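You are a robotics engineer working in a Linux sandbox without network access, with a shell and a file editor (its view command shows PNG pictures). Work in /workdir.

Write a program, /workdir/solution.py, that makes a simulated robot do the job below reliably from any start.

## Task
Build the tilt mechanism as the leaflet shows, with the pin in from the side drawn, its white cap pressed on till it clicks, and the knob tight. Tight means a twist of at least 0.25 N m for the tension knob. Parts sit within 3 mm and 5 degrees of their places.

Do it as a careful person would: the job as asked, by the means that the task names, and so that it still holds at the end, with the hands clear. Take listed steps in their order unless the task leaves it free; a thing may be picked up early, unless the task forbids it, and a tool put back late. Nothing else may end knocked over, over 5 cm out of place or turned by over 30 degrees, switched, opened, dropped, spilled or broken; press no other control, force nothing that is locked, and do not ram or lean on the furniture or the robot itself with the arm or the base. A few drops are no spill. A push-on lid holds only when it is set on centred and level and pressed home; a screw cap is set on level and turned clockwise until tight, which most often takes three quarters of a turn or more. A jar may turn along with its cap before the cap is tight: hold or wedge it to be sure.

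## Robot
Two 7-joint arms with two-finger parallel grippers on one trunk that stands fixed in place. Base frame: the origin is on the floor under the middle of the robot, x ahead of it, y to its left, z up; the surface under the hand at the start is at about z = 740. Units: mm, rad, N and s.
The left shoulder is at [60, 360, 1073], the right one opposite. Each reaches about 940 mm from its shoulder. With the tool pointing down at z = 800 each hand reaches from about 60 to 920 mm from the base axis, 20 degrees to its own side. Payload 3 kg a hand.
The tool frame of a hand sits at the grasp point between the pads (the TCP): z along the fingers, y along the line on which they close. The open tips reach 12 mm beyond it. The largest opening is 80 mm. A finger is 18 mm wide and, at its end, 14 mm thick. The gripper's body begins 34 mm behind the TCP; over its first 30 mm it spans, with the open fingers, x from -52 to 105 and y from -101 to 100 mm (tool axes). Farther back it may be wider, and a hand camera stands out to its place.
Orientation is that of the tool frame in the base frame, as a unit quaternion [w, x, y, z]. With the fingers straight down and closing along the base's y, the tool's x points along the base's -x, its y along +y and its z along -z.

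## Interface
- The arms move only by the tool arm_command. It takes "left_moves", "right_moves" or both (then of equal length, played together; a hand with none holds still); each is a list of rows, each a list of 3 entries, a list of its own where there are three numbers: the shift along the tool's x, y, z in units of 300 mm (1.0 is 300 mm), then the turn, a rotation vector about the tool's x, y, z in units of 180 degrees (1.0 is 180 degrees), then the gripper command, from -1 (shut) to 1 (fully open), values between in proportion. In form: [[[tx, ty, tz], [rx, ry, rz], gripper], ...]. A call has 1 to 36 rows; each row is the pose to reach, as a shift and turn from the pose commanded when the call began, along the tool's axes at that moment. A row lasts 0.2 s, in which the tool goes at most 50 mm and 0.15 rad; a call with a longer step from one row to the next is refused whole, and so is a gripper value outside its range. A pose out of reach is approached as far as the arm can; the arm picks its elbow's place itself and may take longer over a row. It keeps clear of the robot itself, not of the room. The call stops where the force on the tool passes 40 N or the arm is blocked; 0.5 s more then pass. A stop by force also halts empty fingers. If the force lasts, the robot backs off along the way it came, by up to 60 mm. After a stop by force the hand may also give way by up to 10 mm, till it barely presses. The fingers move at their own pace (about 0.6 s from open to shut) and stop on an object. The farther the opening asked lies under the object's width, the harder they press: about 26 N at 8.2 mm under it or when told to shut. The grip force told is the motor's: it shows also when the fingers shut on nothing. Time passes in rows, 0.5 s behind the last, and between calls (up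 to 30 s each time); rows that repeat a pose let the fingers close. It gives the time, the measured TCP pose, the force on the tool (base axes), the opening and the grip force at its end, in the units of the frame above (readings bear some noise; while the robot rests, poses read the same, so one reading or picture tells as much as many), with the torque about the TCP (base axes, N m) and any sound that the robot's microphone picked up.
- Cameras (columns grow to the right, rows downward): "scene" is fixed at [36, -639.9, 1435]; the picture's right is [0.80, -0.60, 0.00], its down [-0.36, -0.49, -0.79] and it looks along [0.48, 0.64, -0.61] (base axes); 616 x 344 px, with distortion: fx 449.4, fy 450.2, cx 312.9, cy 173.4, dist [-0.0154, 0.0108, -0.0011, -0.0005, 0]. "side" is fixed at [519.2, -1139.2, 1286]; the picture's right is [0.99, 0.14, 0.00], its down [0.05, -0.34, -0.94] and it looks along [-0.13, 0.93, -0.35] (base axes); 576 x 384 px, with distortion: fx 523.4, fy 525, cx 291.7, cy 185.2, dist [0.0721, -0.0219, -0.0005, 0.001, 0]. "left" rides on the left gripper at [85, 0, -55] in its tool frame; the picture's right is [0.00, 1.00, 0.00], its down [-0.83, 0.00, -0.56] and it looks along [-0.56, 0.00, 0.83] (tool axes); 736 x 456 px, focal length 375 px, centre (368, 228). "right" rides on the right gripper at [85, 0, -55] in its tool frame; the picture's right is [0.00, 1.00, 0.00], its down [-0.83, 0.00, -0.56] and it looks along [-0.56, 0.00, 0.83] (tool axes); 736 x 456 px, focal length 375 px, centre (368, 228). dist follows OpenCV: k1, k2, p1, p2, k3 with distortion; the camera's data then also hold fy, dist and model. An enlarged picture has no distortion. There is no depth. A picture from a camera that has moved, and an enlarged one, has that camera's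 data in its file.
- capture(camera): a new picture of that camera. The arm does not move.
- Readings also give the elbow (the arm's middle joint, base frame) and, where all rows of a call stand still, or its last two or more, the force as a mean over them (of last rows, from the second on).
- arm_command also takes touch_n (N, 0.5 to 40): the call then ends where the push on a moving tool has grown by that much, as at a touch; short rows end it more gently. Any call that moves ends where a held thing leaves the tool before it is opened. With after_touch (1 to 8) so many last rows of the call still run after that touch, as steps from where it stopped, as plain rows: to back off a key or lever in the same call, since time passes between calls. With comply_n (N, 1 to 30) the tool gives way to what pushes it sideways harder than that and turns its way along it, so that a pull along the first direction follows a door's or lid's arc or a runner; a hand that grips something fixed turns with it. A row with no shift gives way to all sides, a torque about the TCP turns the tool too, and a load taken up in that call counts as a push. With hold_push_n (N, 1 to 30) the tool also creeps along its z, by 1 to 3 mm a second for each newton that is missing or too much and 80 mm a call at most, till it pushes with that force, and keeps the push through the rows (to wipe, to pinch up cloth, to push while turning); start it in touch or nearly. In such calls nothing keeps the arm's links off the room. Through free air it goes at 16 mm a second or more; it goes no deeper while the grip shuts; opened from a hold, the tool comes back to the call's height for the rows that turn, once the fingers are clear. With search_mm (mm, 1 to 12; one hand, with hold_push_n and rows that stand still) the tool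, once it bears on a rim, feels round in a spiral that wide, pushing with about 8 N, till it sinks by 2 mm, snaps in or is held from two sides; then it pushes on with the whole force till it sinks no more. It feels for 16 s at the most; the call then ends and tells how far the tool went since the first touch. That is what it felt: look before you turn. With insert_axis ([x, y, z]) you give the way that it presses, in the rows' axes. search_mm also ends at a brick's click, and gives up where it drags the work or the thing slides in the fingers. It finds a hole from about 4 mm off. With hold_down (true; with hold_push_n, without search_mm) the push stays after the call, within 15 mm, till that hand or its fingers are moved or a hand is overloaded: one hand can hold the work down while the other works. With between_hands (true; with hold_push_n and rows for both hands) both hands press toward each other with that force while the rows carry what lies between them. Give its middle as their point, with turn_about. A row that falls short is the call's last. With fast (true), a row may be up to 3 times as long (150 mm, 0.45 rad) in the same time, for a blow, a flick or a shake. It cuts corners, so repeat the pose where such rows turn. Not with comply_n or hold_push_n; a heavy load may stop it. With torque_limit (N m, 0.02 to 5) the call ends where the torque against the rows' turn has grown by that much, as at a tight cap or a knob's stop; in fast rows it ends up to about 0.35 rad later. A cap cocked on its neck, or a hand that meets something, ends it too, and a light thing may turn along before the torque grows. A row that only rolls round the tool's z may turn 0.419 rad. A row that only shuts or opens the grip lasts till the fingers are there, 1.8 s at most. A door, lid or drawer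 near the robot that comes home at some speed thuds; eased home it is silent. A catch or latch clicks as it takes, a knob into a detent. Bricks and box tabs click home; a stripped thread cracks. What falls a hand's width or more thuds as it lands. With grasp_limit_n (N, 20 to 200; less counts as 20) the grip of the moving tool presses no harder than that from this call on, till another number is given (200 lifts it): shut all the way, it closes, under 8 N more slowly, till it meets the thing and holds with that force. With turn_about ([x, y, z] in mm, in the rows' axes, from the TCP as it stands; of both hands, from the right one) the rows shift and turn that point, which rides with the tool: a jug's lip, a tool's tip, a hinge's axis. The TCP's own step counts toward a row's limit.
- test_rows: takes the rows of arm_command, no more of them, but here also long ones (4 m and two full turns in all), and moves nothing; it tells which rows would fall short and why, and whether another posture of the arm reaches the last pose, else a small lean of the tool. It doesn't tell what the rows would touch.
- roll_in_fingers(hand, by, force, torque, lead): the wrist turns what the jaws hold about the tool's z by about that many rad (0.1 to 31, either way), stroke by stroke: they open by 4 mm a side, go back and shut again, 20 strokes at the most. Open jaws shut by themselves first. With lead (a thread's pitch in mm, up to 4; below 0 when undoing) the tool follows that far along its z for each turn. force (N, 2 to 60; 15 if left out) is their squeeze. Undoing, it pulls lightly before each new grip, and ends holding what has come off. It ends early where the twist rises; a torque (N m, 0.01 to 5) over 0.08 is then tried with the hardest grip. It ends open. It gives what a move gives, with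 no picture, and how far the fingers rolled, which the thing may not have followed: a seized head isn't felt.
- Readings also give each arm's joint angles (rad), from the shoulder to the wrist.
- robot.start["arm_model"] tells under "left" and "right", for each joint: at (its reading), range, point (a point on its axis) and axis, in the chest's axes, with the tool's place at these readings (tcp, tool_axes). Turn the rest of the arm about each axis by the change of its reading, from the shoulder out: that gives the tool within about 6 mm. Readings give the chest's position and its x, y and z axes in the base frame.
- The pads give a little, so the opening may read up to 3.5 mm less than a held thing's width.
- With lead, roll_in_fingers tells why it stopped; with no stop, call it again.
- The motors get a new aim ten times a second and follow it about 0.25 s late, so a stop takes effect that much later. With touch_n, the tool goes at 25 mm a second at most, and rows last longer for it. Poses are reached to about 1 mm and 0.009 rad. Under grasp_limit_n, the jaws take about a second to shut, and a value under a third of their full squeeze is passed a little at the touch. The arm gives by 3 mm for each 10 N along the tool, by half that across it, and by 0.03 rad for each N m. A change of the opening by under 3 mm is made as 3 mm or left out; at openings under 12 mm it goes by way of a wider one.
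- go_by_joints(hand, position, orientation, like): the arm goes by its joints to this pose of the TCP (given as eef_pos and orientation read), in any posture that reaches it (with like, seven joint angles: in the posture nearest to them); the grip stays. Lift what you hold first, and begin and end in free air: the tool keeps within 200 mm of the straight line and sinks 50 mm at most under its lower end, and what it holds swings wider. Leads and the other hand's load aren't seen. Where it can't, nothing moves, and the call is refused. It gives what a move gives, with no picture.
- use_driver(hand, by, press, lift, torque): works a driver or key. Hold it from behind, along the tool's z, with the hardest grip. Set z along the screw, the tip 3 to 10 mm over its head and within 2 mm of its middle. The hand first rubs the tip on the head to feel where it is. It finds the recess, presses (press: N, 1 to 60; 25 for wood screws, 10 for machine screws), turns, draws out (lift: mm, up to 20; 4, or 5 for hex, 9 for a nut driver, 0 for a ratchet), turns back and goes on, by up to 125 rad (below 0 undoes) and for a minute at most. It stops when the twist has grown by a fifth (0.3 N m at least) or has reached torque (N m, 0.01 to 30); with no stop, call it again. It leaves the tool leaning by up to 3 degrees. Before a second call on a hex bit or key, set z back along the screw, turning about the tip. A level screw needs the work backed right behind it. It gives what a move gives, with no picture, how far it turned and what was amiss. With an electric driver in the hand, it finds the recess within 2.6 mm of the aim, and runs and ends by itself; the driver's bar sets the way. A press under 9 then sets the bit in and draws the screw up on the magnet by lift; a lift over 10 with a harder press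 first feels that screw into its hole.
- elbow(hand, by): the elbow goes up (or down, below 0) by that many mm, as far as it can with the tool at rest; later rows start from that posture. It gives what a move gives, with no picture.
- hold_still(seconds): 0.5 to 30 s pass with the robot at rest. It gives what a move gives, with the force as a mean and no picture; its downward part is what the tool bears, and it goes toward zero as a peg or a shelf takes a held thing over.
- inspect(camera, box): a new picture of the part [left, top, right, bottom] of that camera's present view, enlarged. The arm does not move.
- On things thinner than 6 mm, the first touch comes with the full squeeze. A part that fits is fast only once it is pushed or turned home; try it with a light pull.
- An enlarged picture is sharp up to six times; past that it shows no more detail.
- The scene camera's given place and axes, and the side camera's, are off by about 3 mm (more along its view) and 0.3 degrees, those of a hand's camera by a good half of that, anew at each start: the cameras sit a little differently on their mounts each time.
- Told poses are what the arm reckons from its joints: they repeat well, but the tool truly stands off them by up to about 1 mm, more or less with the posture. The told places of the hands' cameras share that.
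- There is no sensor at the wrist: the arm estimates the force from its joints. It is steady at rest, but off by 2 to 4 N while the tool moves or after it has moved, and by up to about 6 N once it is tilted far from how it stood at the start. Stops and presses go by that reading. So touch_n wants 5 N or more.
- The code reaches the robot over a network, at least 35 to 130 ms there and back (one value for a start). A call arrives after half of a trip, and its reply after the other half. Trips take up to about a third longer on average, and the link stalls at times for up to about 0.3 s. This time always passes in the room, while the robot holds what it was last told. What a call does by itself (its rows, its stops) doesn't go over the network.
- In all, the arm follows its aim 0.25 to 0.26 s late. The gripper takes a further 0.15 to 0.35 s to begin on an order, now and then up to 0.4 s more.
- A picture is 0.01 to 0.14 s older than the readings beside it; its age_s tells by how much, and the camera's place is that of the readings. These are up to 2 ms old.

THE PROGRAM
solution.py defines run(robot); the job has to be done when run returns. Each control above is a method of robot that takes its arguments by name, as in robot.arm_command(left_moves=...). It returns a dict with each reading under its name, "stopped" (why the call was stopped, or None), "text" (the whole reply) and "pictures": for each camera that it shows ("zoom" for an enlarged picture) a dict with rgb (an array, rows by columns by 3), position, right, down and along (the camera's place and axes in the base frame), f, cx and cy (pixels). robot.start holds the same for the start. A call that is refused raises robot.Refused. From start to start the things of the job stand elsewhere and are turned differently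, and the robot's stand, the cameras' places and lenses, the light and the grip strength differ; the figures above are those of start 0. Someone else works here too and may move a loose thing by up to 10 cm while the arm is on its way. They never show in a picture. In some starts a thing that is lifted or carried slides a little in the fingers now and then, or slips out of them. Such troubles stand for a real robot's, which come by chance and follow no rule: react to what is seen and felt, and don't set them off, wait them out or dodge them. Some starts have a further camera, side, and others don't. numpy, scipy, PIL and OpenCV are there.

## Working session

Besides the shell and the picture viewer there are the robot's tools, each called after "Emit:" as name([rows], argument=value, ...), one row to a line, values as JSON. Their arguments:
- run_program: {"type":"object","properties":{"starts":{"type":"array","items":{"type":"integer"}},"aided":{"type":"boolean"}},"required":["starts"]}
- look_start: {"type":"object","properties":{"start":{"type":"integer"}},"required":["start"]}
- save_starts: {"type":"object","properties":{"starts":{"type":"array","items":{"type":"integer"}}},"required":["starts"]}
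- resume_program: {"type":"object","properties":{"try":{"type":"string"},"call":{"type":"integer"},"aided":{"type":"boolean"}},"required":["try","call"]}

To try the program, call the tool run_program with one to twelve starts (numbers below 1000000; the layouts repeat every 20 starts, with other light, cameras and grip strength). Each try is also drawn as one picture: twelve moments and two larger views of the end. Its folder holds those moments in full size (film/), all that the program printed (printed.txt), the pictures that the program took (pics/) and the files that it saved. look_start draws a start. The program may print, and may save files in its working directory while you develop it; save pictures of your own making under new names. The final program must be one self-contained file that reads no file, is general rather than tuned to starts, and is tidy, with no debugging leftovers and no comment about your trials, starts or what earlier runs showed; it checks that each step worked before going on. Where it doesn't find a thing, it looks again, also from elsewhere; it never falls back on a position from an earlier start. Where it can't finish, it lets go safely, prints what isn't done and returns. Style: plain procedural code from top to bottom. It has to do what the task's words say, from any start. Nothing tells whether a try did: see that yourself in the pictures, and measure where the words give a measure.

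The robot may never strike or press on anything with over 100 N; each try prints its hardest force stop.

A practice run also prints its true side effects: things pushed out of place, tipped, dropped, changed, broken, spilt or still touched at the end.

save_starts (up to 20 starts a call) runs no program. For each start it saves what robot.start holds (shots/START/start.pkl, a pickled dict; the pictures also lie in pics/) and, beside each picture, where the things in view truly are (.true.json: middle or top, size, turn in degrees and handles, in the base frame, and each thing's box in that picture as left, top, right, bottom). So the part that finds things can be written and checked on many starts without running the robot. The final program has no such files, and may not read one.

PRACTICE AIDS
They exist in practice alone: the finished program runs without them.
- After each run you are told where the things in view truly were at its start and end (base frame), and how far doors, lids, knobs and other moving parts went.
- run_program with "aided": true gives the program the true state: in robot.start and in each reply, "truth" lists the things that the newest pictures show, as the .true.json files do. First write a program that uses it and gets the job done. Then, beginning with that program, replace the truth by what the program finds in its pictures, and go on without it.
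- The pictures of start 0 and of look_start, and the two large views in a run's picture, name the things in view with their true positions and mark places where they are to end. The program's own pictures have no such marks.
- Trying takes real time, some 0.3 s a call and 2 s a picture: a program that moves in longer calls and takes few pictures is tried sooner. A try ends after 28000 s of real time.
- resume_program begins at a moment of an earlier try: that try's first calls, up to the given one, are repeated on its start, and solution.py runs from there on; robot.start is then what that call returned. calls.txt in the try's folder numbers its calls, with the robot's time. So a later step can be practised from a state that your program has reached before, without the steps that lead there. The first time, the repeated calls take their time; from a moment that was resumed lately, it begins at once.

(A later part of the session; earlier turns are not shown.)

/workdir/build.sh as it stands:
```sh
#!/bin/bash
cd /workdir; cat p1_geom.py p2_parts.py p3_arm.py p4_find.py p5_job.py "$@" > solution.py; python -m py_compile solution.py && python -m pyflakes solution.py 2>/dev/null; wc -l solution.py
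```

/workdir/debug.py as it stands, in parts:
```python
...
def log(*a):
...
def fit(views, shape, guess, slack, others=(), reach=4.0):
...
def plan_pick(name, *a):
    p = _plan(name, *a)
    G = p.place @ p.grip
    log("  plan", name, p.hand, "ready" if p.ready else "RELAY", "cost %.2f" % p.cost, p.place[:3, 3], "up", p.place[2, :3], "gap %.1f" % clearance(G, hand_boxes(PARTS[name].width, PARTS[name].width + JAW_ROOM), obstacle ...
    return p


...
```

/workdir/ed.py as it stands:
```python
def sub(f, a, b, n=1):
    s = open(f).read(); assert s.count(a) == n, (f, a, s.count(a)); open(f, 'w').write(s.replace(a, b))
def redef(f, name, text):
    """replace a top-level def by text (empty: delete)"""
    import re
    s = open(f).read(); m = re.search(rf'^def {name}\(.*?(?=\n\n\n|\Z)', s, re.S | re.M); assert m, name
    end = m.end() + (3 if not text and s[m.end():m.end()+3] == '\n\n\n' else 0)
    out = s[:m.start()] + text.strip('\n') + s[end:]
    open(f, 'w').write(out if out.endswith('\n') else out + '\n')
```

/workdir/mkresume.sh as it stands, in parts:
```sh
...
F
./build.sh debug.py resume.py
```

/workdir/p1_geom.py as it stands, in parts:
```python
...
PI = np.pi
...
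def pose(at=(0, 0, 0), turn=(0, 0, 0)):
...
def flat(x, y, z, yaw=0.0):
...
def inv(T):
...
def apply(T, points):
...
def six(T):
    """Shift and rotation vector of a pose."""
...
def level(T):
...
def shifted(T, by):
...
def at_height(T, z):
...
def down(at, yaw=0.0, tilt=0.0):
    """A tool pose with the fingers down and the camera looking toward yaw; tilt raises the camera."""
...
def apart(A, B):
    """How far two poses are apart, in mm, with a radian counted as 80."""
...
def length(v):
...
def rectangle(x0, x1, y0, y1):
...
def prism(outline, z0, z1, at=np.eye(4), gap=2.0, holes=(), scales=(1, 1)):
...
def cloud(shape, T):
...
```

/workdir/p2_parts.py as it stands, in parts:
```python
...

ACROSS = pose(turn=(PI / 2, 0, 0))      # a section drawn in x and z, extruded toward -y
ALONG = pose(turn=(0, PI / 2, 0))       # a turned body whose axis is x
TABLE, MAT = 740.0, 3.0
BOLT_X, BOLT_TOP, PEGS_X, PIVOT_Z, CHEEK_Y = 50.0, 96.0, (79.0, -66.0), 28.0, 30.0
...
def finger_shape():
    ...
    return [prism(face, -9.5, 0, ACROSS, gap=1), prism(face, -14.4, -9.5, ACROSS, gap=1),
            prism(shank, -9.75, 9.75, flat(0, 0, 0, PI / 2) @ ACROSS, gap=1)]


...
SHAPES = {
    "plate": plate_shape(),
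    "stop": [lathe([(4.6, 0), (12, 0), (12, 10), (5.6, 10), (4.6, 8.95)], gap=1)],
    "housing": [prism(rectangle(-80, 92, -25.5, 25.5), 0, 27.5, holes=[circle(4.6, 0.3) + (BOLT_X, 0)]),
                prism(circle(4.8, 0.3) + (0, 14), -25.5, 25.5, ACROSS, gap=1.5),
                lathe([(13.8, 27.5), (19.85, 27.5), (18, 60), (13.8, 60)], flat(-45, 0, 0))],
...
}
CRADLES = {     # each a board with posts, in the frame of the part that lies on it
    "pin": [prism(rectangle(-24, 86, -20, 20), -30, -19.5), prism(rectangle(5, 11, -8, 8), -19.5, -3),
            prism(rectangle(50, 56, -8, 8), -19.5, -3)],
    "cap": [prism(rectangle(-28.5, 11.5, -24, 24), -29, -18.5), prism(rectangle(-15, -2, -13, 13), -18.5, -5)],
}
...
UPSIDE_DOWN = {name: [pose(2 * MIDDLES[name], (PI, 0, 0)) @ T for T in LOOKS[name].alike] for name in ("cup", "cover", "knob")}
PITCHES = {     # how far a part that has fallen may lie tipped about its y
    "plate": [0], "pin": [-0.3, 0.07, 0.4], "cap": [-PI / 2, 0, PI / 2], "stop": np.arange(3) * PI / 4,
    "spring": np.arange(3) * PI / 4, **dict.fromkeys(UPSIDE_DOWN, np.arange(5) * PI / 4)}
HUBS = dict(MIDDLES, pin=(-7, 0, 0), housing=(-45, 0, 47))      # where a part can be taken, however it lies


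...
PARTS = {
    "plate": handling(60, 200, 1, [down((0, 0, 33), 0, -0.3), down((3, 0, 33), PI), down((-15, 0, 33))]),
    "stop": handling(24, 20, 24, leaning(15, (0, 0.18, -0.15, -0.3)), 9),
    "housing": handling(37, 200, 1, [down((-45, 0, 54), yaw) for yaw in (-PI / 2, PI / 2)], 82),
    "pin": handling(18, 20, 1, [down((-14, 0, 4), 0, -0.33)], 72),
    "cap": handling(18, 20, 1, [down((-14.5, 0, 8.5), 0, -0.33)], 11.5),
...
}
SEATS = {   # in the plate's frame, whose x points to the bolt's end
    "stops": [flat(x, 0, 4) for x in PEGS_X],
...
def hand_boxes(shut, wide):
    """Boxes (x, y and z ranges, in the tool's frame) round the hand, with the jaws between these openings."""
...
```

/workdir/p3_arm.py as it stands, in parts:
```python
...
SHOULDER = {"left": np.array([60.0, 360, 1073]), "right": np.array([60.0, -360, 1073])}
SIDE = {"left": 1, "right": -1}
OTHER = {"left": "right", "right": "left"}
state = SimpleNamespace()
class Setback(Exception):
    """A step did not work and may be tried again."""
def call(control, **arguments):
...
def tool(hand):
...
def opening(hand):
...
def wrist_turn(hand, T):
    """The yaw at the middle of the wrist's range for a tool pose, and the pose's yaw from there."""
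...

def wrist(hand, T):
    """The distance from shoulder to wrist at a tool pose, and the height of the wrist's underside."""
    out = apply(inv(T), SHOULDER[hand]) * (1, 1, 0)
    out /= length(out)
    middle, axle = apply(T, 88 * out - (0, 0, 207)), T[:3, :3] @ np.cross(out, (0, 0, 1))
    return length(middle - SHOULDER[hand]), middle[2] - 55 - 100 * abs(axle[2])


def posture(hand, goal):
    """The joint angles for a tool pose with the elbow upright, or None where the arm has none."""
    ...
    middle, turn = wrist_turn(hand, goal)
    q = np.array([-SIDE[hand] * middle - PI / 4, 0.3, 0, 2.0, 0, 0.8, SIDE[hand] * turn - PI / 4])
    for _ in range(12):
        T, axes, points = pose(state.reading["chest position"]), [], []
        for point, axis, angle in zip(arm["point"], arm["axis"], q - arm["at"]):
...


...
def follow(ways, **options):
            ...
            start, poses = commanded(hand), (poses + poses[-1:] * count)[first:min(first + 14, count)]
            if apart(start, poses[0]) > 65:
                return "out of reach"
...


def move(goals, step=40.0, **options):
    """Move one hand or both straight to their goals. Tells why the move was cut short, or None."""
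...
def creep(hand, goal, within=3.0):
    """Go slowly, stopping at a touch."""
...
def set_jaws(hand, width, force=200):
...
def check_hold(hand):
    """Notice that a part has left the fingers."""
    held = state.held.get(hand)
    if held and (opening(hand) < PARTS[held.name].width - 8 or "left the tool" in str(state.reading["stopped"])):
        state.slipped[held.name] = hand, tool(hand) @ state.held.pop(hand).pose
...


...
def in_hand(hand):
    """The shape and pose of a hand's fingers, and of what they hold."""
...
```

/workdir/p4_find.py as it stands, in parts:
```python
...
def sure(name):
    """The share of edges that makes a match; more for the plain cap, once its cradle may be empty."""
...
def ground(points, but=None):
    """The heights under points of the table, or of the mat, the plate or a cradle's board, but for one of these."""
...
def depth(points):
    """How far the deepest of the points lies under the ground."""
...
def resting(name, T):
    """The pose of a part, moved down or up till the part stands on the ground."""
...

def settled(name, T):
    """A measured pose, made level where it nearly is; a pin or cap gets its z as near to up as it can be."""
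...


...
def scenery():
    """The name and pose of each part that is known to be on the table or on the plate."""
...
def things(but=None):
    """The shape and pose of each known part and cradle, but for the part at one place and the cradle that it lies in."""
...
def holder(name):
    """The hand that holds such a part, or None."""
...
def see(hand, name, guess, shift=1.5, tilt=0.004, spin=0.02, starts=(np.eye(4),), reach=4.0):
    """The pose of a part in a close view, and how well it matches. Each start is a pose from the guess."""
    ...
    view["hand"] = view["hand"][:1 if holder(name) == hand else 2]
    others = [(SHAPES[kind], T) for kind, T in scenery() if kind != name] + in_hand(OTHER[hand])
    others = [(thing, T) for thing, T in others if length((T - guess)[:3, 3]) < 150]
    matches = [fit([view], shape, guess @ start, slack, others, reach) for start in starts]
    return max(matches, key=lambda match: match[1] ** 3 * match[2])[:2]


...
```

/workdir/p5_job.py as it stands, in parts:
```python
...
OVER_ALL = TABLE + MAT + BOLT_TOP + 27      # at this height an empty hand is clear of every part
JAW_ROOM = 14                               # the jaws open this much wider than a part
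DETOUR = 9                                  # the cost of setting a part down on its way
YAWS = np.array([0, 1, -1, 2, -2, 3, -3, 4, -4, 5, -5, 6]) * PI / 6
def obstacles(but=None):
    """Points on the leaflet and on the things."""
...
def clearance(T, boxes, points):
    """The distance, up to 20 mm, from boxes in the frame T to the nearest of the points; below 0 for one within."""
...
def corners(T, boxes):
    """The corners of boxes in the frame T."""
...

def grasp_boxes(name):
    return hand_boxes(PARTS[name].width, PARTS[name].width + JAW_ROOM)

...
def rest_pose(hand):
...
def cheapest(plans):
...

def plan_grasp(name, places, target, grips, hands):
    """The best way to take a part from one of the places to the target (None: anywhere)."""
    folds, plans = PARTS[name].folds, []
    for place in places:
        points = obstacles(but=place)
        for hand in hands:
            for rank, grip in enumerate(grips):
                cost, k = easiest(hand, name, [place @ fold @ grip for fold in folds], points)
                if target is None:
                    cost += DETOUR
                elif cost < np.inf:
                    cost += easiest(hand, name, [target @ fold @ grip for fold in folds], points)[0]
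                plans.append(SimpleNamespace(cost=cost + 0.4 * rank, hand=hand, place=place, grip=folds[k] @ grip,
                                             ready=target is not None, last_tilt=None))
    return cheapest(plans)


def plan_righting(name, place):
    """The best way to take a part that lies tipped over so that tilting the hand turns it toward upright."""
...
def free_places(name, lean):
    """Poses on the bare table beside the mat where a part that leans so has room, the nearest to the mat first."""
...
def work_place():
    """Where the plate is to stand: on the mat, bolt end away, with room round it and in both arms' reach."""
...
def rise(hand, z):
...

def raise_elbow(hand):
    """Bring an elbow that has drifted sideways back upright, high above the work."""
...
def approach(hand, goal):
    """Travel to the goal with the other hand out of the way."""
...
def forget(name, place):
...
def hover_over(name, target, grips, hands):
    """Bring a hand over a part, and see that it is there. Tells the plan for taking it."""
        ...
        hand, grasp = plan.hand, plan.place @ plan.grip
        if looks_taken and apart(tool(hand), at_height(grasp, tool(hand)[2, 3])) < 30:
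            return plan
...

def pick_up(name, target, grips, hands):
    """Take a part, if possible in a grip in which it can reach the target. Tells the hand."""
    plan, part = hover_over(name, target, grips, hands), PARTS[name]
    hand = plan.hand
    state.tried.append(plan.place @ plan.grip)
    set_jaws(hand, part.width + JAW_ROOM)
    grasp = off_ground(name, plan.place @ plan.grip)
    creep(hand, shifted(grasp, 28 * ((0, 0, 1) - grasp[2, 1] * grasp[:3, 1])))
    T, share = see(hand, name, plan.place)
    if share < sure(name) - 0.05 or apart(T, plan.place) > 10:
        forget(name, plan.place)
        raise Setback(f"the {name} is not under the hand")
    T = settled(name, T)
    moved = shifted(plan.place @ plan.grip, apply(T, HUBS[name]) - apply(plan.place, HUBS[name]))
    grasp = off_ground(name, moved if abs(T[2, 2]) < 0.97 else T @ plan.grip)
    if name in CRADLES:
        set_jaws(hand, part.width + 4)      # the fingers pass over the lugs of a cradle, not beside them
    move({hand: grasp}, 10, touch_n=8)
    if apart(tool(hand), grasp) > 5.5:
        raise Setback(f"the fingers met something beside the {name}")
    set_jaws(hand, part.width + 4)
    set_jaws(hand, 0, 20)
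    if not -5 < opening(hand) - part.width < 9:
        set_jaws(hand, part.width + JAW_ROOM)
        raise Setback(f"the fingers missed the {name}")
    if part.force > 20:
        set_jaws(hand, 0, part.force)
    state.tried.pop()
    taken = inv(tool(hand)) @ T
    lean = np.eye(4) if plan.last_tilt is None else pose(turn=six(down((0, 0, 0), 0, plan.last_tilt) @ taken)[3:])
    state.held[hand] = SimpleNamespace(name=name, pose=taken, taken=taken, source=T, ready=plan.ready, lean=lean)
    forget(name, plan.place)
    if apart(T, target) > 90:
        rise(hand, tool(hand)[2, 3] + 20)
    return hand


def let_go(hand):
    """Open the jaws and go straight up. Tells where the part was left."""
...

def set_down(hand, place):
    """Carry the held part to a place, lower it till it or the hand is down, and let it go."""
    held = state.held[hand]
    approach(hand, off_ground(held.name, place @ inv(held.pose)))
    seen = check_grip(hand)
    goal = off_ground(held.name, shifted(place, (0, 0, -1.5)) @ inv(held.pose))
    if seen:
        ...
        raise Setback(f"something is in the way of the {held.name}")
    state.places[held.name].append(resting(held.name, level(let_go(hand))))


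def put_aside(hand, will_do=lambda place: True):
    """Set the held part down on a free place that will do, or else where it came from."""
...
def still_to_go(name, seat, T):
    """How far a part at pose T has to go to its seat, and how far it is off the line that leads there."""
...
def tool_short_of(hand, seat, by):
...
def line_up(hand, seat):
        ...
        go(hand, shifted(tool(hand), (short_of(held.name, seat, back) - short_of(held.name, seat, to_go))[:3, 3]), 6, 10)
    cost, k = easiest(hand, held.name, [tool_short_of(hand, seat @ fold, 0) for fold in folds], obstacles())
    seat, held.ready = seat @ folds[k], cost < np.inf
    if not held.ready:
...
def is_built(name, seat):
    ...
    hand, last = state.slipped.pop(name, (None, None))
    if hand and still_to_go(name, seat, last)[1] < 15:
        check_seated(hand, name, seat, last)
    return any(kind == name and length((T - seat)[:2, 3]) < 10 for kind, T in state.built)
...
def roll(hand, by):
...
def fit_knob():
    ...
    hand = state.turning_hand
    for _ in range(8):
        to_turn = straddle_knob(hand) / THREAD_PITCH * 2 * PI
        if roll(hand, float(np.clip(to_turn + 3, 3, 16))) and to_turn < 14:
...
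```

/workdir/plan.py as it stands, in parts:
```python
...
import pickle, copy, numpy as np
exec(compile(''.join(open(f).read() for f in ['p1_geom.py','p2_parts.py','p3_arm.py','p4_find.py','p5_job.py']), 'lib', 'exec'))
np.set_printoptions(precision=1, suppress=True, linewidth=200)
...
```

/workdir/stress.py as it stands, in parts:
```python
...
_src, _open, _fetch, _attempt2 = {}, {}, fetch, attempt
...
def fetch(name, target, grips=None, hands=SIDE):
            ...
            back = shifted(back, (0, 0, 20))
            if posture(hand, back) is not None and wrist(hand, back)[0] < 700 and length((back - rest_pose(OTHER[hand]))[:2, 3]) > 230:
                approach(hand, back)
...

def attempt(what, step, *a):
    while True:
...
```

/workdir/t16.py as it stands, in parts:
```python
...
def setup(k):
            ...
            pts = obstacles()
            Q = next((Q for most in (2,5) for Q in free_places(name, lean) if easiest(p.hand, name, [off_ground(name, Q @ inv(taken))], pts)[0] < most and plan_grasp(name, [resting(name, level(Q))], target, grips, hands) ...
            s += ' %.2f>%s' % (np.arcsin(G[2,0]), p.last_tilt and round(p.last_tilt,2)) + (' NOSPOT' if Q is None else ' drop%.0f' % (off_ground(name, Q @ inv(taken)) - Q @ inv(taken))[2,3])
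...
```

```bash
cd /workdir && mkdir -p bak2 && cp p?_*.py bak2/ && cat > /tmp/e1.py <<'EOF'
import sys; sys.path.insert(0, '/workdir')
from ed import *
# ---- parts
sub('p2_parts.py', '''ALONG = pose(turn=(0, PI / 2, 0))       # a turned body whose axis is x
''', '''LENGTHWISE = flat(0, 0, 0, PI / 2) @ ACROSS     # a section drawn in y and z, extruded toward x
ALONG = pose(turn=(0, PI / 2, 0))               # a turned body whose axis is x
''')
sub('p2_parts.py', 'ACROSS = pose(turn=(PI / 2, 0, 0))      # a', 'ACROSS = pose(turn=(PI / 2, 0, 0))              # a')
sub('p2_parts.py', 'flat(0, 0, 0, PI / 2) @ ACROSS, gap=1)]', 'LENGTHWISE, gap=1)]')
sub('p2_parts.py', '''CRADLES = {     # each a board with posts, in the frame of the part that lies on it
    "pin": [prism(rectangle(-24, 86, -20, 20), -30, -19.5), prism(rectangle(5, 11, -8, 8), -19.5, -3),
            prism(rectangle(50, 56, -8, 8), -19.5, -3)],
''', '''FORK = [(-8, -19.5), (8, -19.5), (8, 1), (4.5, 1), (4.5, -4), (-4.5, -4), (-4.5, 1), (-8, 1)]
CRADLES = {     # each a board with posts, in the frame of the part that lies on it
    "pin": [prism(rectangle(-24, 86, -20, 20), -30, -19.5), *(prism(FORK, x, x + 6, LENGTHWISE) for x in (5, 50))],
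''')
sub('p2_parts.py', '''SEATS = {   # in the plate's''', '''# Where a part can be taken, however it lies: a point, its width there, and whether the jaws close on its ends.
HOLDS = {name: [(HUBS[name], part.width, False)] for name, part in PARTS.items()}
HOLDS["pin"] += [((x, 0, 0), 8, False) for x in range(14, 63, 12)]
HOLDS["cap"] += [(HUBS["cap"], 17, True)]
SEATS = {   # in the plate's''')
sub('p2_parts.py', '''      # where a part can be taken, however it lies
''', '''      # the middle of what is gripped
''')
# ---- arm
sub('p3_arm.py', 'opening(hand) < PARTS[held.name].width - 8 or', 'opening(hand) < max(held.width - 8, held.width / 2) or')
redef('p3_arm.py', 'wrist', '''
def wrist(hand, T):
    """The middle of the wrist at a tool pose, and the height of its underside."""
    out = apply(inv(T), SHOULDER[hand]) * (1, 1, 0)
    out /= length(out)
    middle, axle = apply(T, 88 * out - (0, 0, 207)), T[:3, :3] @ np.cross(out, (0, 0, 1))
    return middle, middle[2] - 55 - 100 * abs(axle[2])
''')
# ---- find
sub('p4_find.py', '''def settled(name, T):''', '''def left_lying(name, T):
    """The pose in which a part comes to stand when it is let go nearly upright; a pin sinks onto its tip."""
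    return resting(name, level(T) @ pose(turn=(0, PIN_SLOPE * (name == "pin"), 0)))


def laid_pin(view, T):
    """The pose of a pin with head and tip on the ground that a view shows where it would show a pin at pose T."""
    eye, ends = view["T"][:3, 3], apply(T, [(0, 0, 0), (70, 0, 0)])
    head, tip = eye + (ends - eye) * ((ground(ends) + (9, 4) - eye[2]) / (ends[:, 2] - eye[2]))[:, None]
    x, y, z = tip - head
    return flat(*head, np.arctan2(y, x)) @ pose(turn=(0, -z / 70, 0))


def settled(name, T):''')
sub('p2_parts.py', '''PITCHES = {     # how far a part that has fallen may lie tipped about its y
    "plate": [0], "pin": [-0.3, 0.07, 0.4],''', '''PIN_SLOPE = 0.07
PITCHES = {     # how far a part that has fallen may lie tipped about its y
    "plate": [0], "pin": [-0.3, PIN_SLOPE, 0.4],''')
sub('p4_find.py', '''    others = [(SHAPES[kind], T) for kind, T in scenery() if kind != name] + in_hand(OTHER[hand])
    others = [(thing, T) for thing, T in others if length((T - guess)[:3, 3]) < 150]
    matches = [fit([view], shape, guess @ start, slack, others, reach) for start in starts]
    return max(matches, key=lambda match: match[1] ** 3 * match[2])[:2]
''', '''    others = [(thing, T) for thing, T in things() + in_hand(OTHER[hand])
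              if thing is not SHAPES[name] and length((T - guess)[:3, 3]) < 150]
    matches = [fit([view], shape, guess @ start, slack, others, reach) for start in starts]
    T, share, _ = max(matches, key=lambda match: match[1] ** 3 * match[2])
    sunk = depth(cloud(shape, T))
    if name == "pin" and not holder(name) and sunk > -8:    # bright steel shows faintly: let the ground fix its height
        matches = [(T, share - 0.1 - (sunk > 3))]
        matches += [fit([view], shape, laid_pin(view, rough), [3, 3, 0.1, 0, 0.002, 0.05], others)[:2]
                    for rough in (T, guess @ starts[0])]
        T, share = max(matches, key=lambda match: match[1])
        share += 0.1
    return T, share
''')
# ---- planning
sub('p5_job.py', '''JAW_ROOM = 14                               # the jaws open this much wider than a part
''', '''JAW_ROOM, TIGHT_ROOM = 14, 4                # the jaws open this much wider than a part; less where it is tight
''')
redef('p5_job.py', 'grasp_boxes', '''
def grasp_boxes(width, room=JAW_ROOM):
    return hand_boxes(width, width + room)
''')
redef('p5_job.py', 'off_ground', '''
def off_ground(T, boxes):
    """The tool pose, raised as far as it takes to keep the boxes round the hand off the ground."""
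    return shifted(T, (0, 0, max(0, depth(corners(T, boxes)) + 1.2)))
''')
redef('p5_job.py', 'easiest', '''
def is_over(hand, T):
    return apart(tool(hand), at_height(T, tool(hand)[2, 3])) < 30


def effort(hand, T, boxes, points):
    """The cost of a tool pose. It grows with a lack of room, a turned wrist, a far reach and failed tries there."""
    middle, underside = wrist(hand, T)
    stretch, sideways = length(middle - SHOULDER[hand]), abs(middle[1] - state.places["mat"][0][1, 3])
    if stretch > 705 or underside < TABLE + 50 or length((T - rest_pose(OTHER[hand]))[:2, 3]) < 230:
        return np.inf
    raised = off_ground(T, boxes)
    gap = clearance(raised, boxes, points)
    room = 4 * max(0, 1 - gap / 16) ** 2 + 6 * (gap < 2) + 6 * max(0, 1.5 - gap) + (apart(raised, T) / 5) ** 4
    reach = 0.15 * wrist_turn(hand, T)[1] ** 2 + (stretch / 700) ** 8 + (max(0, sideways - 425) / 20) ** 2
    tries = sum(apart(T, old) < 20 for old in state.tried)
    return room + reach + 4 * tries + apart(tool(hand), T) / 1000 - 1.5 * is_over(hand, T)


def easiest(hand, poses, boxes, points, extra=0):
    """The cost and the number of the best of some tool poses. A wrist that is nearly straight is apt to flip over."""
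    costs, best = np.add([effort(hand, T, boxes, points) for T in poses], extra), (np.inf, 0)
    for k in np.argsort(costs):
        if costs[k] >= best[0]:
            break
        q = posture(hand, poses[k])
        if q is not None and posture(hand, shifted(poses[k], (0, 0, 110))) is not None:
            best = min(best, (costs[k] + 5 * np.clip(1 - q[5] * np.cos(q[4]) / 0.3, 0, 1) * min(1, abs(q[4])), k))
    return best
''')
redef('p5_job.py', 'plan_grasp', '''
def plan_grasp(name, places, target, grips, hands):
    """The best way to take a part from one of the places to the target (None: anywhere)."""
    folds, width, plans = PARTS[name].folds, PARTS[name].width, []
    for place in places:
        points = obstacles(but=place)
        for hand, (rank, grip) in product(hands, enumerate(grips)):
            cost, k = easiest(hand, [place @ fold @ grip for fold in folds], grasp_boxes(width, TIGHT_ROOM), points)
            if target is None:
                cost += DETOUR
            elif cost < np.inf:
                cost += easiest(hand, [target @ fold @ grip for fold in folds], grasp_boxes(width), points)[0]
            plans.append(SimpleNamespace(cost=cost + 0.4 * rank, hand=hand, place=place, grip=folds[k] @ grip,
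                                         point=HUBS[name], width=width, ready=target is not None, last_tilt=None))
    return cheapest(plans)
''')
redef('p5_job.py', 'plan_righting', '''
def righting_grasps(name, place, point, width, on_ends):
    """Tool poses that take a part at a point, each with the tilt of the hand that then turns the part toward upright,
    and the cost of that. Jaws on its ends can only carry it elsewhere."""
    axis = place[:3, 0 if name in CRADLES else 2]
    period = PI if name in ("stop", "spring", *CRADLES) else 2 * PI
    yaws = YAWS if abs(axis[2]) > 0.88 else np.arctan2(axis[1], axis[0]) + np.array([0, PI]) + PI / 2 * on_ends
    for yaw, tilt, aside in product(yaws, (-0.55, -0.4, -0.2, 0, 0.3, 0.6, 0.9), (0, -5, 5)):
        pitch = np.arctan2(axis[:2] @ (np.cos(yaw), np.sin(yaw)), axis[2]) - PI / 2 * (name in CRADLES)
        wanted = tilt - pitch * (not on_ends) + period * np.arange(-1, 3)
        left_over = np.abs(wanted - np.clip(wanted, -0.55, 1.2))
        last = np.clip(wanted[left_over.argmin()], -0.55, 1.2)
        aimed = down(apply(place, point), yaw, tilt) @ pose((aside, 0, 0))
        grasp = off_ground(aimed, grasp_boxes(width))
        cost = 3 * left_over.min() + 3 * max(0, last - 1) + 0.3 * abs(last) + (apart(grasp, aimed) / 10) ** 4
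        yield grasp, last, cost + abs(aside) / 4 + on_ends * (3 + 100 * axis[2] ** 2)


def plan_righting(name, place):
    """The best way to take a part, however it lies, and set it down more upright."""
    points, plans = obstacles(but=place), []
    for hand, (point, width, on_ends) in product(SIDE, HOLDS[name]):
        grasps, lasts, extra = zip(*righting_grasps(name, place, point, width, on_ends))
        cost, k = easiest(hand, grasps, grasp_boxes(width, TIGHT_ROOM), points, extra)
        plans.append(SimpleNamespace(cost=cost + DETOUR, hand=hand, place=place, grip=inv(place) @ grasps[k],
                                     point=point, width=width, ready=False, last_tilt=lasts[k]))
    return cheapest(plans)
''')
# ---- carrying
redef('p5_job.py', 'raise_elbow', '''
def straighten(hand):
    """Bring an arm whose elbow or wrist has drifted round back into its usual posture, high above the work."""
    q = state.reading[hand + "_joint angles"]
    if abs(q[2]) < 0.6 and abs(q[4]) < 2:
        return
    high = at_height(tool(hand), max(950, tool(hand)[2, 3]))
    move({hand: high})
    goal = next(T for T in (high, down(high[:3, 3]), rest_pose(hand)) if posture(hand, T) is not None)
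    with suppress(Setback):
        call("go_by_joints", hand=hand, position=list(goal[:3, 3]), like=list(posture(hand, goal)),
             orientation=list(np.roll(Rotation.from_matrix(goal[:3, :3]).as_quat(), 1)))
    check_hold(hand)
''')
sub('p5_job.py', 'raise_elbow(hand)', 'straighten(hand)', 2)
sub('p5_job.py', 'if looks_taken and apart(tool(hand), at_height(grasp, tool(hand)[2, 3])) < 30:', 'if looks_taken and is_over(hand, grasp):')
redef('p5_job.py', 'pick_up', '''
def pick_up(name, target, grips, hands):
    """Take a part, if possible in a grip in which it can reach the target. Tells the hand."""
    plan = hover_over(name, target, grips, hands)
    hand, width, grasp = plan.hand, plan.width, off_ground(plan.place @ plan.grip, grasp_boxes(plan.width))
    state.tried.append(plan.place @ plan.grip)
    set_jaws(hand, PARTS[name].width + JAW_ROOM)
    creep(hand, shifted(grasp, 28 * ((0, 0, 1) - grasp[2, 1] * grasp[:3, 1])))
    T, share = see(hand, name, plan.place)
    if share < sure(name) - 0.05 or apart(T, plan.place) > 10:
        forget(name, plan.place)
        raise Setback(f"the {name} is not under the hand")
    T, points = settled(name, T), obstacles(but=plan.place)
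    moved = shifted(plan.place @ plan.grip, apply(T, plan.point) - apply(plan.place, plan.point))
    grasp = off_ground(moved if abs(T[2, 2]) < 0.97 else T @ plan.grip, grasp_boxes(width))
    if name in CRADLES or clearance(grasp, grasp_boxes(width), points) < 2:
        set_jaws(hand, width + TIGHT_ROOM)      # so the fingers also pass over the lugs of a cradle, not beside them
    move({hand: grasp}, 10, touch_n=8)
    if apart(tool(hand), grasp) > 5.5:
        raise Setback(f"the fingers met something beside the {name}")
    set_jaws(hand, width + TIGHT_ROOM)
    set_jaws(hand, 0, 20)
    if not -5 < opening(hand) - width < min(9, width / 2):
        set_jaws(hand, width + JAW_ROOM)
        raise Setback(f"the fingers missed the {name}")
    if PARTS[name].force > 20:
        set_jaws(hand, 0, PARTS[name].force)
    state.tried.pop()
    taken = inv(tool(hand)) @ T
    lean = np.eye(4) if plan.last_tilt is None else pose(turn=six(down((0, 0, 0), 0, plan.last_tilt) @ taken)[3:])
    state.held[hand] = SimpleNamespace(name=name, width=width, pose=taken, taken=taken, source=T, lean=lean,
                                       ready=plan.ready)
    forget(name, plan.place)
    if apart(T, target) > 90:
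        rise(hand, tool(hand)[2, 3] + 20)
    return hand
''')
sub('p5_job.py', '''def set_down(hand, place):''', '''def tool_over(hand, place):
    """The tool pose that brings the held part to a place, or as near to it as the ground lets the hand come."""
    return off_ground(place @ inv(state.held[hand].pose), grasp_boxes(state.held[hand].width))


def set_down(hand, place):''')
sub('p5_job.py', 'approach(hand, off_ground(held.name, place @ inv(held.pose)))', 'approach(hand, tool_over(hand, place))')
sub('p5_job.py', 'goal = off_ground(held.name, shifted(place, (0, 0, -1.5)) @ inv(held.pose))', 'goal = tool_over(hand, shifted(place, (0, 0, -1.5)))')
sub('p5_job.py', 'append(resting(held.name, level(let_go(hand))))', 'append(left_lying(held.name, let_go(hand)))')
redef('p5_job.py', 'put_aside', '''
def put_aside(hand, cost_from=lambda place: 0):
    """Set the held part down on the best of the nearest free places, or else where it came from."""
    held, points, options = state.held[hand], obstacles(), []
    for place in free_places(held.name, held.lean):
        cost = easiest(hand, [tool_over(hand, place)], grasp_boxes(held.width), points)[0]
        later = cost_from(left_lying(held.name, place)) if cost < 5 and apart(place, held.source) > 30 else np.inf
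        if later < DETOUR - 1:
            options.append((cost + later, place))
        if len(options) == 12:
            break
    set_down(hand, min(options, key=lambda option: option[0], default=(0, held.source))[1])
''')
sub('p5_job.py', 'grips, hands).cost < DETOUR)', 'grips, hands).cost)')
sub('p5_job.py', '''    cost, k = easiest(hand, held.name, [tool_short_of(hand, seat @ fold, 0) for fold in folds], obstacles())
''', '''    poses = [tool_short_of(hand, seat @ fold, 0) for fold in folds]
    cost, k = easiest(hand, poses, grasp_boxes(held.width), obstacles())
''')
sub('p5_job.py', '''    if hand and still_to_go(name, seat, last)[1] < 15:
''', '''    if hand and np.less(still_to_go(name, seat, last), (PARTS[name].entry + 60, 15)).all():
''')
sub('p5_job.py', '''    for _ in range(8):
        try:''', '''    for _ in range(12):
        try:''')
sub('p3_arm.py', 'if apart(start, poses[0]) > 65:', 'if (length(six(inv(start) @ poses[0]).reshape(2, 3)) > (49, 0.148)).any():')
sub('debug.py', 'hand_boxes(PARTS[name].width, PARTS[name].width + JAW_ROOM), obstacles(but=p.place)), ', 'grasp_boxes(p.width, 4), obstacles(but=p.place)), "w", p.width, np.array(p.point), ')
sub('stress.py', 'wrist(hand, back)[0] < 700', 'length(wrist(hand, back)[0] - SHOULDER[hand]) < 700')
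EOF
python /tmp/e1.py && ./build.sh && sed -i 's/easiest(p.hand, name, \[off_ground(name, Q @ inv(taken))\], pts)/easiest(p.hand, [off_ground(Q @ inv(taken), grasp_boxes(p.width))], grasp_boxes(p.width), pts)/; s/off_ground(name, Q @ inv(taken))/off_ground(Q @ inv(taken), grasp_boxes(p.width))/; s/resting(name, level(Q))/left_lying(name, Q)/' t16.py && cat plan.py | head -20 && time python t18.py
```

```text
1674 solution.py
"""offline planner harness"""
import pickle, copy, numpy as np
exec(compile(''.join(open(f).read() for f in ['p1_geom.py','p2_parts.py','p3_arm.py','p4_find.py','p5_job.py']), 'lib', 'exec'))
np.set_printoptions(precision=1, suppress=True, linewidth=200)
L = pickle.load(open('layouts.pkl','rb'))
def setup(k):
    vars(state).update(copy.deepcopy(L[k]), held={}, built=[], reading=pickle.load(open(f'shots/{k}/start.pkl','rb')))
0 pla r2.2 sto l4.5 sto l3.6 hou l*9.8 pin l6.2 cap r*9.4 cup r3.4 spr r0.9 cov r1.7 kno r0.9
1 pla r1.5 sto l3.0 sto l3.5 hou l2.9 pin l2.9 cap r6.3 cup r3.8 spr l1.5 cov r2.1 kno r1.4
2 pla l2.7 sto l4.8 sto l3.7 hou l3.2 pin l3.0 cap r3.3 cup r3.9 spr r1.6 cov r2.7 kno r2.1
3 pla r1.5 sto l5.0 sto l3.6 hou l3.2 pin l2.9 cap r4.8 cup r3.8 spr r1.6 cov r2.3 kno r1.3
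4 pla r1.9 sto l4.5 sto l3.5 hou l2.6 pin l2.9 cap r4.8 cup r4.2 spr r1.5 cov r2.4 kno r1.4
5 pla l2.7 sto l4.9 sto l3.4 hou l3.0 pin l2.9 cap r4.9 cup r3.8 spr l1.4 cov r2.6 kno r1.5
6 pla r2.1 sto l4.6 sto l4.1 hou l2.3 pin l5.9 cap r*9.4 cup r3.4 spr l1.5 cov r1.7 kno r0.9
7 pla l2.3 sto l4.7 sto l3.7 hou l2.6 pin l3.0 cap r3.4 cup r4.7 spr r1.6 cov r3.3 kno r1.8
8 pla l1.9 sto l5.5 sto l3.9 hou l2.8 pin l2.9 cap r4.7 cup r3.7 spr r1.3 cov r3.6 kno r1.3
9 pla r1.8 sto l4.5 sto l3.5 hou l2.4 pin l2.9 cap r6.1 cup r4.1 spr r1.4 cov l1.8 kno r1.4
10 pla l2.4 sto l4.7 sto l3.6 hou l2.9 pin l3.0 cap r3.5 cup l4.6 spr l1.2 cov r2.8 kno l1.1
11 pla r1.9 sto l4.3 sto l3.4 hou l3.2 pin l6.1 cap r*9.4 cup r3.4 spr r1.1 cov l1.6 kno r0.9
12 pla r2.1 sto l4.6 sto l3.5 hou l2.3 pin l2.9 cap r4.9 cup r4.5 spr r1.4 cov r2.6 kno r1.3
13 pla l1.5 sto r5.3 sto l3.6 hou l2.6 pin l2.8 cap r4.6 cup r3.7 spr r1.2 cov r1.9 kno r1.3
14 pla l1.9 sto l4.9 sto l3.6 hou l2.6 pin l2.8 cap r4.8 cup r3.7 spr r1.3 cov r2.5 kno r1.2
15 pla r2.2 sto l4.8 sto l3.6 hou l2.3 pin l2.7 cap r6.2 cup r3.5 spr r1.1 cov r1.9 kno r1.0
16 pla l1.9 sto r5.4 sto l4.3 hou l3.2 pin l2.9 cap r3.0 cup r3.6 spr r1.2 cov r3.1 kno r1.9
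17 pla l2.0 sto l4.6 sto l3.7 hou l2.4 pin l2.8 cap r4.8 cup r3.7 spr r1.8 cov r1.9 kno l1.2
18 pla l2.2 sto l4.4 sto l3.8 hou l2.6 pin l3.0 cap r4.7 cup r3.9 spr l1.0 cov r2.5 kno r1.3
19 pla l2.1 sto l5.0 sto l4.0 hou l3.2 pin l3.0 cap r4.8 cup r3.9 spr r1.6 cov r2.5 kno r1.6
real	0m38.581s
user	0m38.586s
sys	0m0.088s
```

```bash
cd /workdir && cat > /tmp/t.py <<'EOF'
exec(open("t16.py").read().split("if __name__")[0])
for k in (0, 1, 2, 3, 6, 9, 11, 15):
    setup(k); W = work_place(); state.places['plate'] = [W]; state.places['stop'] = []; state.places['housing'] = []
    state.built = [('stop', s) for s in SEATS['stops']] + [('housing', SEATS['housing'])]
    for name, hand in (('pin', 'left'), ('cap', 'right')):
        P = state.places[name][0]; pts = obstacles(but=P); g = PARTS[name].grips[0]
        s = f'{k} {name}'
        for T, b in ((P @ g, grasp_boxes(18, 4)), (W @ SEATS[name] @ g, grasp_boxes(18))):
            q = posture(hand, T)
            s += ' | eff %.1f tot %.1f gap %.1f side %.0f q56 %s' % (effort(hand, T, b, pts), easiest(hand, [T], b, pts)[0], clearance(T, b, pts), wrist(hand, T)[0][1] - state.places['mat'][0][1,3], q[4:6])
        print(s)
EOF
python /tmp/t.py
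```

```text
0 pin | eff 0.6 tot 1.4 gap 20.0 side 395 q56 [0.93 0.41] | eff 2.2 tot 4.8 gap 5.4 side 141 q56 [1.08 0.31]
0 cap | eff 0.4 tot 5.4 gap 20.0 side -281 q56 [1.65 0.25] | eff 2.3 tot 4.3 gap 5.3 side -153 q56 [0.96 0.3 ]
1 pin | eff 0.6 tot 0.6 gap 20.0 side 392 q56 [0.65 0.54] | eff 2.3 tot 2.3 gap 5.4 side 129 q56 [0.8  0.43]
1 cap | eff 0.6 tot 3.9 gap 12.5 side -284 q56 [1.2  0.28] | eff 2.3 tot 2.3 gap 5.3 side -152 q56 [0.64 0.45]
2 pin | eff 0.7 tot 0.7 gap 20.0 side 393 q56 [0.49 0.72] | eff 2.3 tot 2.3 gap 5.4 side 69 q56 [0.69 0.49]
2 cap | eff 0.4 tot 0.9 gap 20.0 side -283 q56 [0.82 0.38] | eff 2.4 tot 2.4 gap 5.3 side -209 q56 [0.58 0.52]
3 pin | eff 0.5 tot 0.5 gap 20.0 side 402 q56 [0.64 0.56] | eff 2.4 tot 2.4 gap 5.4 side 134 q56 [0.67 0.49]
3 cap | eff 0.3 tot 2.4 gap 20.0 side -272 q56 [1.03 0.34] | eff 2.3 tot 2.3 gap 5.3 side -144 q56 [0.61 0.51]
6 pin | eff 0.5 tot 3.0 gap 20.0 side 407 q56 [1.15 0.35] | eff 2.2 tot 2.9 gap 5.4 side 150 q56 [0.81 0.36]
6 cap | eff 1.0 tot 5.9 gap 10.0 side -263 q56 [1.55 0.3 ] | eff 2.3 tot 3.4 gap 5.3 side -137 q56 [0.91 0.36]
9 pin | eff 0.6 tot 0.6 gap 20.0 side 395 q56 [0.66 0.54] | eff 2.3 tot 2.3 gap 5.4 side 129 q56 [0.79 0.44]
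9 cap | eff 0.4 tot 3.7 gap 20.0 side -281 q56 [1.2  0.28] | eff 2.4 tot 2.4 gap 5.3 side -152 q56 [0.64 0.45]
11 pin | eff 0.6 tot 1.4 gap 20.0 side 395 q56 [0.93 0.41] | eff 2.2 tot 4.7 gap 5.4 side 141 q56 [1.08 0.31]
11 cap | eff 0.4 tot 5.4 gap 20.0 side -281 q56 [1.65 0.25] | eff 2.2 tot 4.3 gap 5.3 side -153 q56 [0.96 0.3 ]
15 pin | eff 0.5 tot 0.5 gap 20.0 side 400 q56 [0.73 0.5 ] | eff 2.2 tot 2.2 gap 5.4 side 136 q56 [0.77 0.43]
15 cap | eff 0.6 tot 3.9 gap 12.0 side -275 q56 [1.21 0.3 ] | eff 2.3 tot 2.3 gap 5.3 side -146 q56 [0.69 0.44]
```

```bash
cd /workdir && python - <<'EOF'
from ed import *
sub('p5_job.py', '5 * np.clip(1 - q[5] * np.cos(q[4]) / 0.3, 0, 1) * min(1, abs(q[4]))', '2 * max(0, 1 - q[5] * np.cos(q[4]) / 0.3) * min(1, abs(q[4]))')
sub('stress.py', '''def attempt(what, step, *a):''', '''_call3 = call


def call(control, **arguments):
    if _open and state.reading["time_s"] - min(_open.values()) > 420:
        log("##### GAVE UP")
        raise SystemExit
    return _call3(control, **arguments)


def attempt(what, step, *a):''')
EOF
(python t18.py > /tmp/t18.txt &  time python t16.py; wait; cat /tmp/t18.txt | head -12)
```

```text
0 spring r c11.4 -0.20>1.2 drop15 | cover r c10.3 -0.55>1.02 drop9 | cup r c16.7 -0.00>1.2 drop10 | cap r c11.2 -0.40>1.17 drop23 | cap r c4.8 | pin l c9.9 -0.00>-0.07 drop0 | knob r c9.6 -0.00>0.7 drop2
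1 spring l c10.4 0.90>-0.55 drop0 | cover r c10.1 0.90>-0.55 drop0 | cup r c16.5 -0.20>1.2 drop12 | cap r c10.8 -0.55>1.02 drop14 | cap r c9.5 -0.00>0.0 drop0 | pin l c6.4 | knob r c12.5 -0.00>-0.55 drop0
2 spring r c12.4 -0.40>1.17 drop14 | cover r c13.2 -0.00>1.2 drop12 | cup r c16.2 0.90>-0.55 drop0 | cap r c10.4 -0.55>1.02 drop14 | cap r c10.0 -0.00>0.0 drop0 | pin l c3.4 | knob NONE
3 spring r c64.5 -0.20>1.2 drop14 | cover r c10.2 -0.55>1.02 drop9 | cup r c16.2 -0.55>1.2 drop15 | cap r c10.3 -0.55>1.02 drop14 | cap r c3.2 | pin l c4.1 | knob r c9.6 0.30>-0.4 drop2
4 spring r c10.8 0.90>-0.55 drop0 | cover r c13.3 0.30>1.2 drop8 | cup r c16.6 -0.40>1.2 drop14 | cap r c10.8 -0.55>1.02 NOSPOT | cap r c14.3 -0.20>-0.2 drop0 | pin l c5.6 | knob r c9.7 0.30>-0.4 drop2
5 spring r c12.6 0.90>-0.55 drop1 | cover r c12.4 -0.40>1.17 drop18 | cup l c16.4 -0.40>1.2 drop14 | cap l c10.6 0.90>-0.55 drop5 | cap r c3.9 | pin l c3.5 | knob r c9.8 0.30>-0.4 drop2
6 spring l c11.2 -0.40>1.17 drop17 | cover r c12.3 -0.20>1.2 drop16 | cup r c15.8 -0.55>1.2 drop15 | cap r c10.5 0.90>-0.55 drop5 | cap r c12.3 -0.00>0.0 drop0 | pin l c4.0 | knob r c9.4 0.60>-0.1 drop0
7 spring r c11.3 -0.20>1.2 drop14 | cover r c13.3 -0.00>1.2 drop12 | cup r c16.9 -0.55>1.2 drop15 | cap r c12.3 -0.00>1.2 drop21 | cap l c12.7 -0.00>0.0 drop0 | pin l c5.0 | knob r c9.9 0.30>-0.4 drop2
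8 spring r c12.3 -0.20>1.2 drop15 | cover NONE | cup r c15.7 0.90>-0.55 drop0 | cap r c11.4 -0.40>1.17 drop23 | cap r c9.5 -0.00>0.0 drop0 | pin l c9.5 -0.00>0.07 drop1 | knob r c10.5 -0.00>0.7 drop2
9 spring r c10.3 -0.55>1.02 drop5 | cover r c13.6 -0.55>1.02 drop13 | cup r c15.9 0.90>-0.55 drop0 | cap r c10.3 -0.55>1.02 drop14 | cap r c12.6 -0.00>0.0 drop0 | pin l c4.5 | knob r c9.7 -0.00>0.7 drop2
10 spring r c10.1 0.90>-0.55 drop0 | cover r c11.6 0.60>-0.55 drop0 | cup r c16.4 -0.55>1.2 drop15 | cap r c10.6 -0.55>1.02 drop14 | cap r c12.4 -0.00>0.0 drop0 | pin l c3.1 | knob l c10.4 -0.00>0.7 drop2
11 spring r c10.0 -0.55>1.02 drop5 | cover r c10.0 0.90>-0.55 drop3 | cup r c16.4 -0.40>1.2 drop14 | cap l c10.4 -0.55>1.02 drop14 | cap r c14.0 0.30>0.3 drop0 | pin l c9.6 -0.00>-0.07 drop0 | knob r c9.6 0.30>-0.4 drop2
12 spring l c10.3 -0.55>1.02 drop8 | cover r c13.4 -0.00>-0.55 drop0 | cup r c16.4 0.90>-0.55 drop0 | cap r c13.1 -0.40>1.17 drop23 | cap r c5.2 | pin l c4.0 | knob r c9.9 -0.00>0.7 drop2
13 spring r c10.1 -0.55>1.02 drop5 | cover r c11.0 -0.40>1.17 drop18 | cup r c16.1 0.90>-0.55 drop0 | cap l c11.3 -0.40>1.17 drop23 | cap r c4.8 | pin l c11.8 -0.00>-0.07 drop0 | knob r c8.7 -0.00>-0.55 drop0
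14 spring r c13.6 -0.00>1.2 drop9 | cover r c10.9 -0.40>1.17 drop18 | cup r c16.5 -0.00>1.2 drop10 | cap r c11.2 -0.20>1.2 drop22 | cap r c4.0 | pin l c8.7 | knob r c11.8 0.90>0.2 drop1
15 spring r c10.1 0.90>-0.55 drop0 | cover r c10.0 -0.55>1.02 drop9 | cup r c16.5 -0.00>1.2 drop10 | cap r c11.5 -0.20>1.2 drop22 | cap r c12.4 -0.00>0.0 drop0 | pin l c4.0 | knob r c9.4 0.60>-0.1 drop0
16 spring r c10.3 0.90>-0.55 drop0 | cover r c10.7 -0.40>1.17 drop18 | cup r c15.9 0.90>-0.55 drop0 | cap r c11.1 0.90>-0.55 drop5 | cap r c16.7 0.30>0.3 drop0 | pin l c4.5 | knob r c11.7 0.60>-0.1 drop0
17 spring r c12.0 -0.55>1.02 drop5 | cover r c10.1 0.90>-0.55 drop3 | cup r c16.1 0.90>-0.55 drop0 | cap r c10.3 -0.55>1.02 drop14 | cap r c9.4 -0.00>0.0 drop0 | pin l c3.3 | knob r c10.3 0.30>-0.4 drop2
18 spring l c20.8 0.90>-0.55 drop0 | cover r c10.6 -0.40>1.17 drop18 | cup r c16.4 -0.40>1.2 drop14 | cap r c10.3 -0.55>1.02 drop14 | cap r c4.0 | pin l c3.8 | knob r c9.7 0.30>-0.4 drop2
19 spring r c36.4 -0.20>1.2 drop20 | cover r c11.2 -0.40>1.17 drop18 | cup r c17.8 -0.00>1.2 drop10 | cap r c12.7 -0.00>1.2 drop21 | cap l c9.8 -0.33>None drop0 | pin l c9.7 -0.00>-0.07 drop0 | knob r c9.9 -0.00>0.7 drop2
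0 pla r2.2 sto l4.5 sto l3.6 hou l*9.8 pin l4.2 cap r5.7 cup r3.4 spr r0.9 cov r1.7 kno r0.9
1 pla r1.5 sto l3.0 sto l3.5 hou l2.9 pin l2.9 cap r4.3 cup r3.8 spr l1.5 cov r2.1 kno r1.4
2 pla l2.5 sto l4.8 sto l3.7 hou l3.2 pin l3.0 cap r3.0 cup r3.9 spr r1.6 cov r2.7 kno r2.1
3 pla r1.5 sto l5.0 sto l3.6 hou l3.2 pin l2.9 cap r3.6 cup r3.8 spr r1.6 cov r2.3 kno r1.3
4 pla r1.9 sto l4.5 sto l3.5 hou l2.6 pin l2.9 cap r3.6 cup r4.2 spr r1.5 cov r2.4 kno r1.4
5 pla l2.6 sto l4.9 sto l3.4 hou l3.0 pin l2.9 cap r3.7 cup r3.8 spr l1.4 cov r2.6 kno r1.5
6 pla r2.1 sto l4.6 sto l4.1 hou l2.3 pin l3.9 cap r5.8 cup r3.4 spr l1.5 cov r1.7 kno r0.9
7 pla l2.3 sto l4.7 sto l3.7 hou l2.6 pin l3.0 cap r3.1 cup r4.7 spr r1.6 cov r3.3 kno r1.8
8 pla l1.9 sto l5.5 sto l3.9 hou l2.8 pin l2.9 cap r3.6 cup r3.7 spr r1.3 cov r3.6 kno r1.3
9 pla r1.8 sto l4.5 sto l3.5 hou l2.4 pin l2.9 cap r4.1 cup r4.1 spr r1.4 cov l1.8 kno r1.4
10 pla l2.1 sto l4.7 sto l3.6 hou l2.9 pin l3.0 cap r3.2 cup l4.6 spr l1.2 cov r2.8 kno l1.1
11 pla r1.9 sto l4.3 sto l3.4 hou l3.2 pin l4.1 cap r5.7 cup r3.4 spr r1.1 cov l1.6 kno r0.9
real	2m15.530s
user	2m53.905s
sys	0m0.184s
```

```bash
cd /workdir && python - <<'EOF'
from ed import *
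sub('p5_job.py', '''    state.tried.append(plan.place @ plan.grip)
    set_jaws(hand, PARTS[name].width + JAW_ROOM)
''', '''    room = JAW_ROOM if clearance(grasp, grasp_boxes(width), obstacles(but=plan.place)) > 2 else TIGHT_ROOM
    state.tried.append(plan.place @ plan.grip)
    set_jaws(hand, width + room)
''')
sub('p5_job.py', '''    T, points = settled(name, T), obstacles(but=plan.place)
''', '''    T = settled(name, T)
''')
sub('p5_job.py', '''    if name in CRADLES or clearance(grasp, grasp_boxes(width), points) < 2:
        set_jaws(hand, width + TIGHT_ROOM)      # so the fingers also pass over the lugs of a cradle, not beside them
''', '''    if name in CRADLES:
        set_jaws(hand, width + TIGHT_ROOM)      # the fingers pass over the lugs of a cradle, not beside them
''')
sub('p5_job.py', '''        set_jaws(hand, width + JAW_ROOM)
        raise Setback(f"the fingers missed''', '''        set_jaws(hand, width + room)
        raise Setback(f"the fingers missed''')
EOF
./build.sh debug.py inject.py stress.py && for i in 1 2 3 4 5 6; do echo "pin*4*0.4 cap*4*0.4 stop=7"; done > inject.txt
```

```text
1845 solution.py
```

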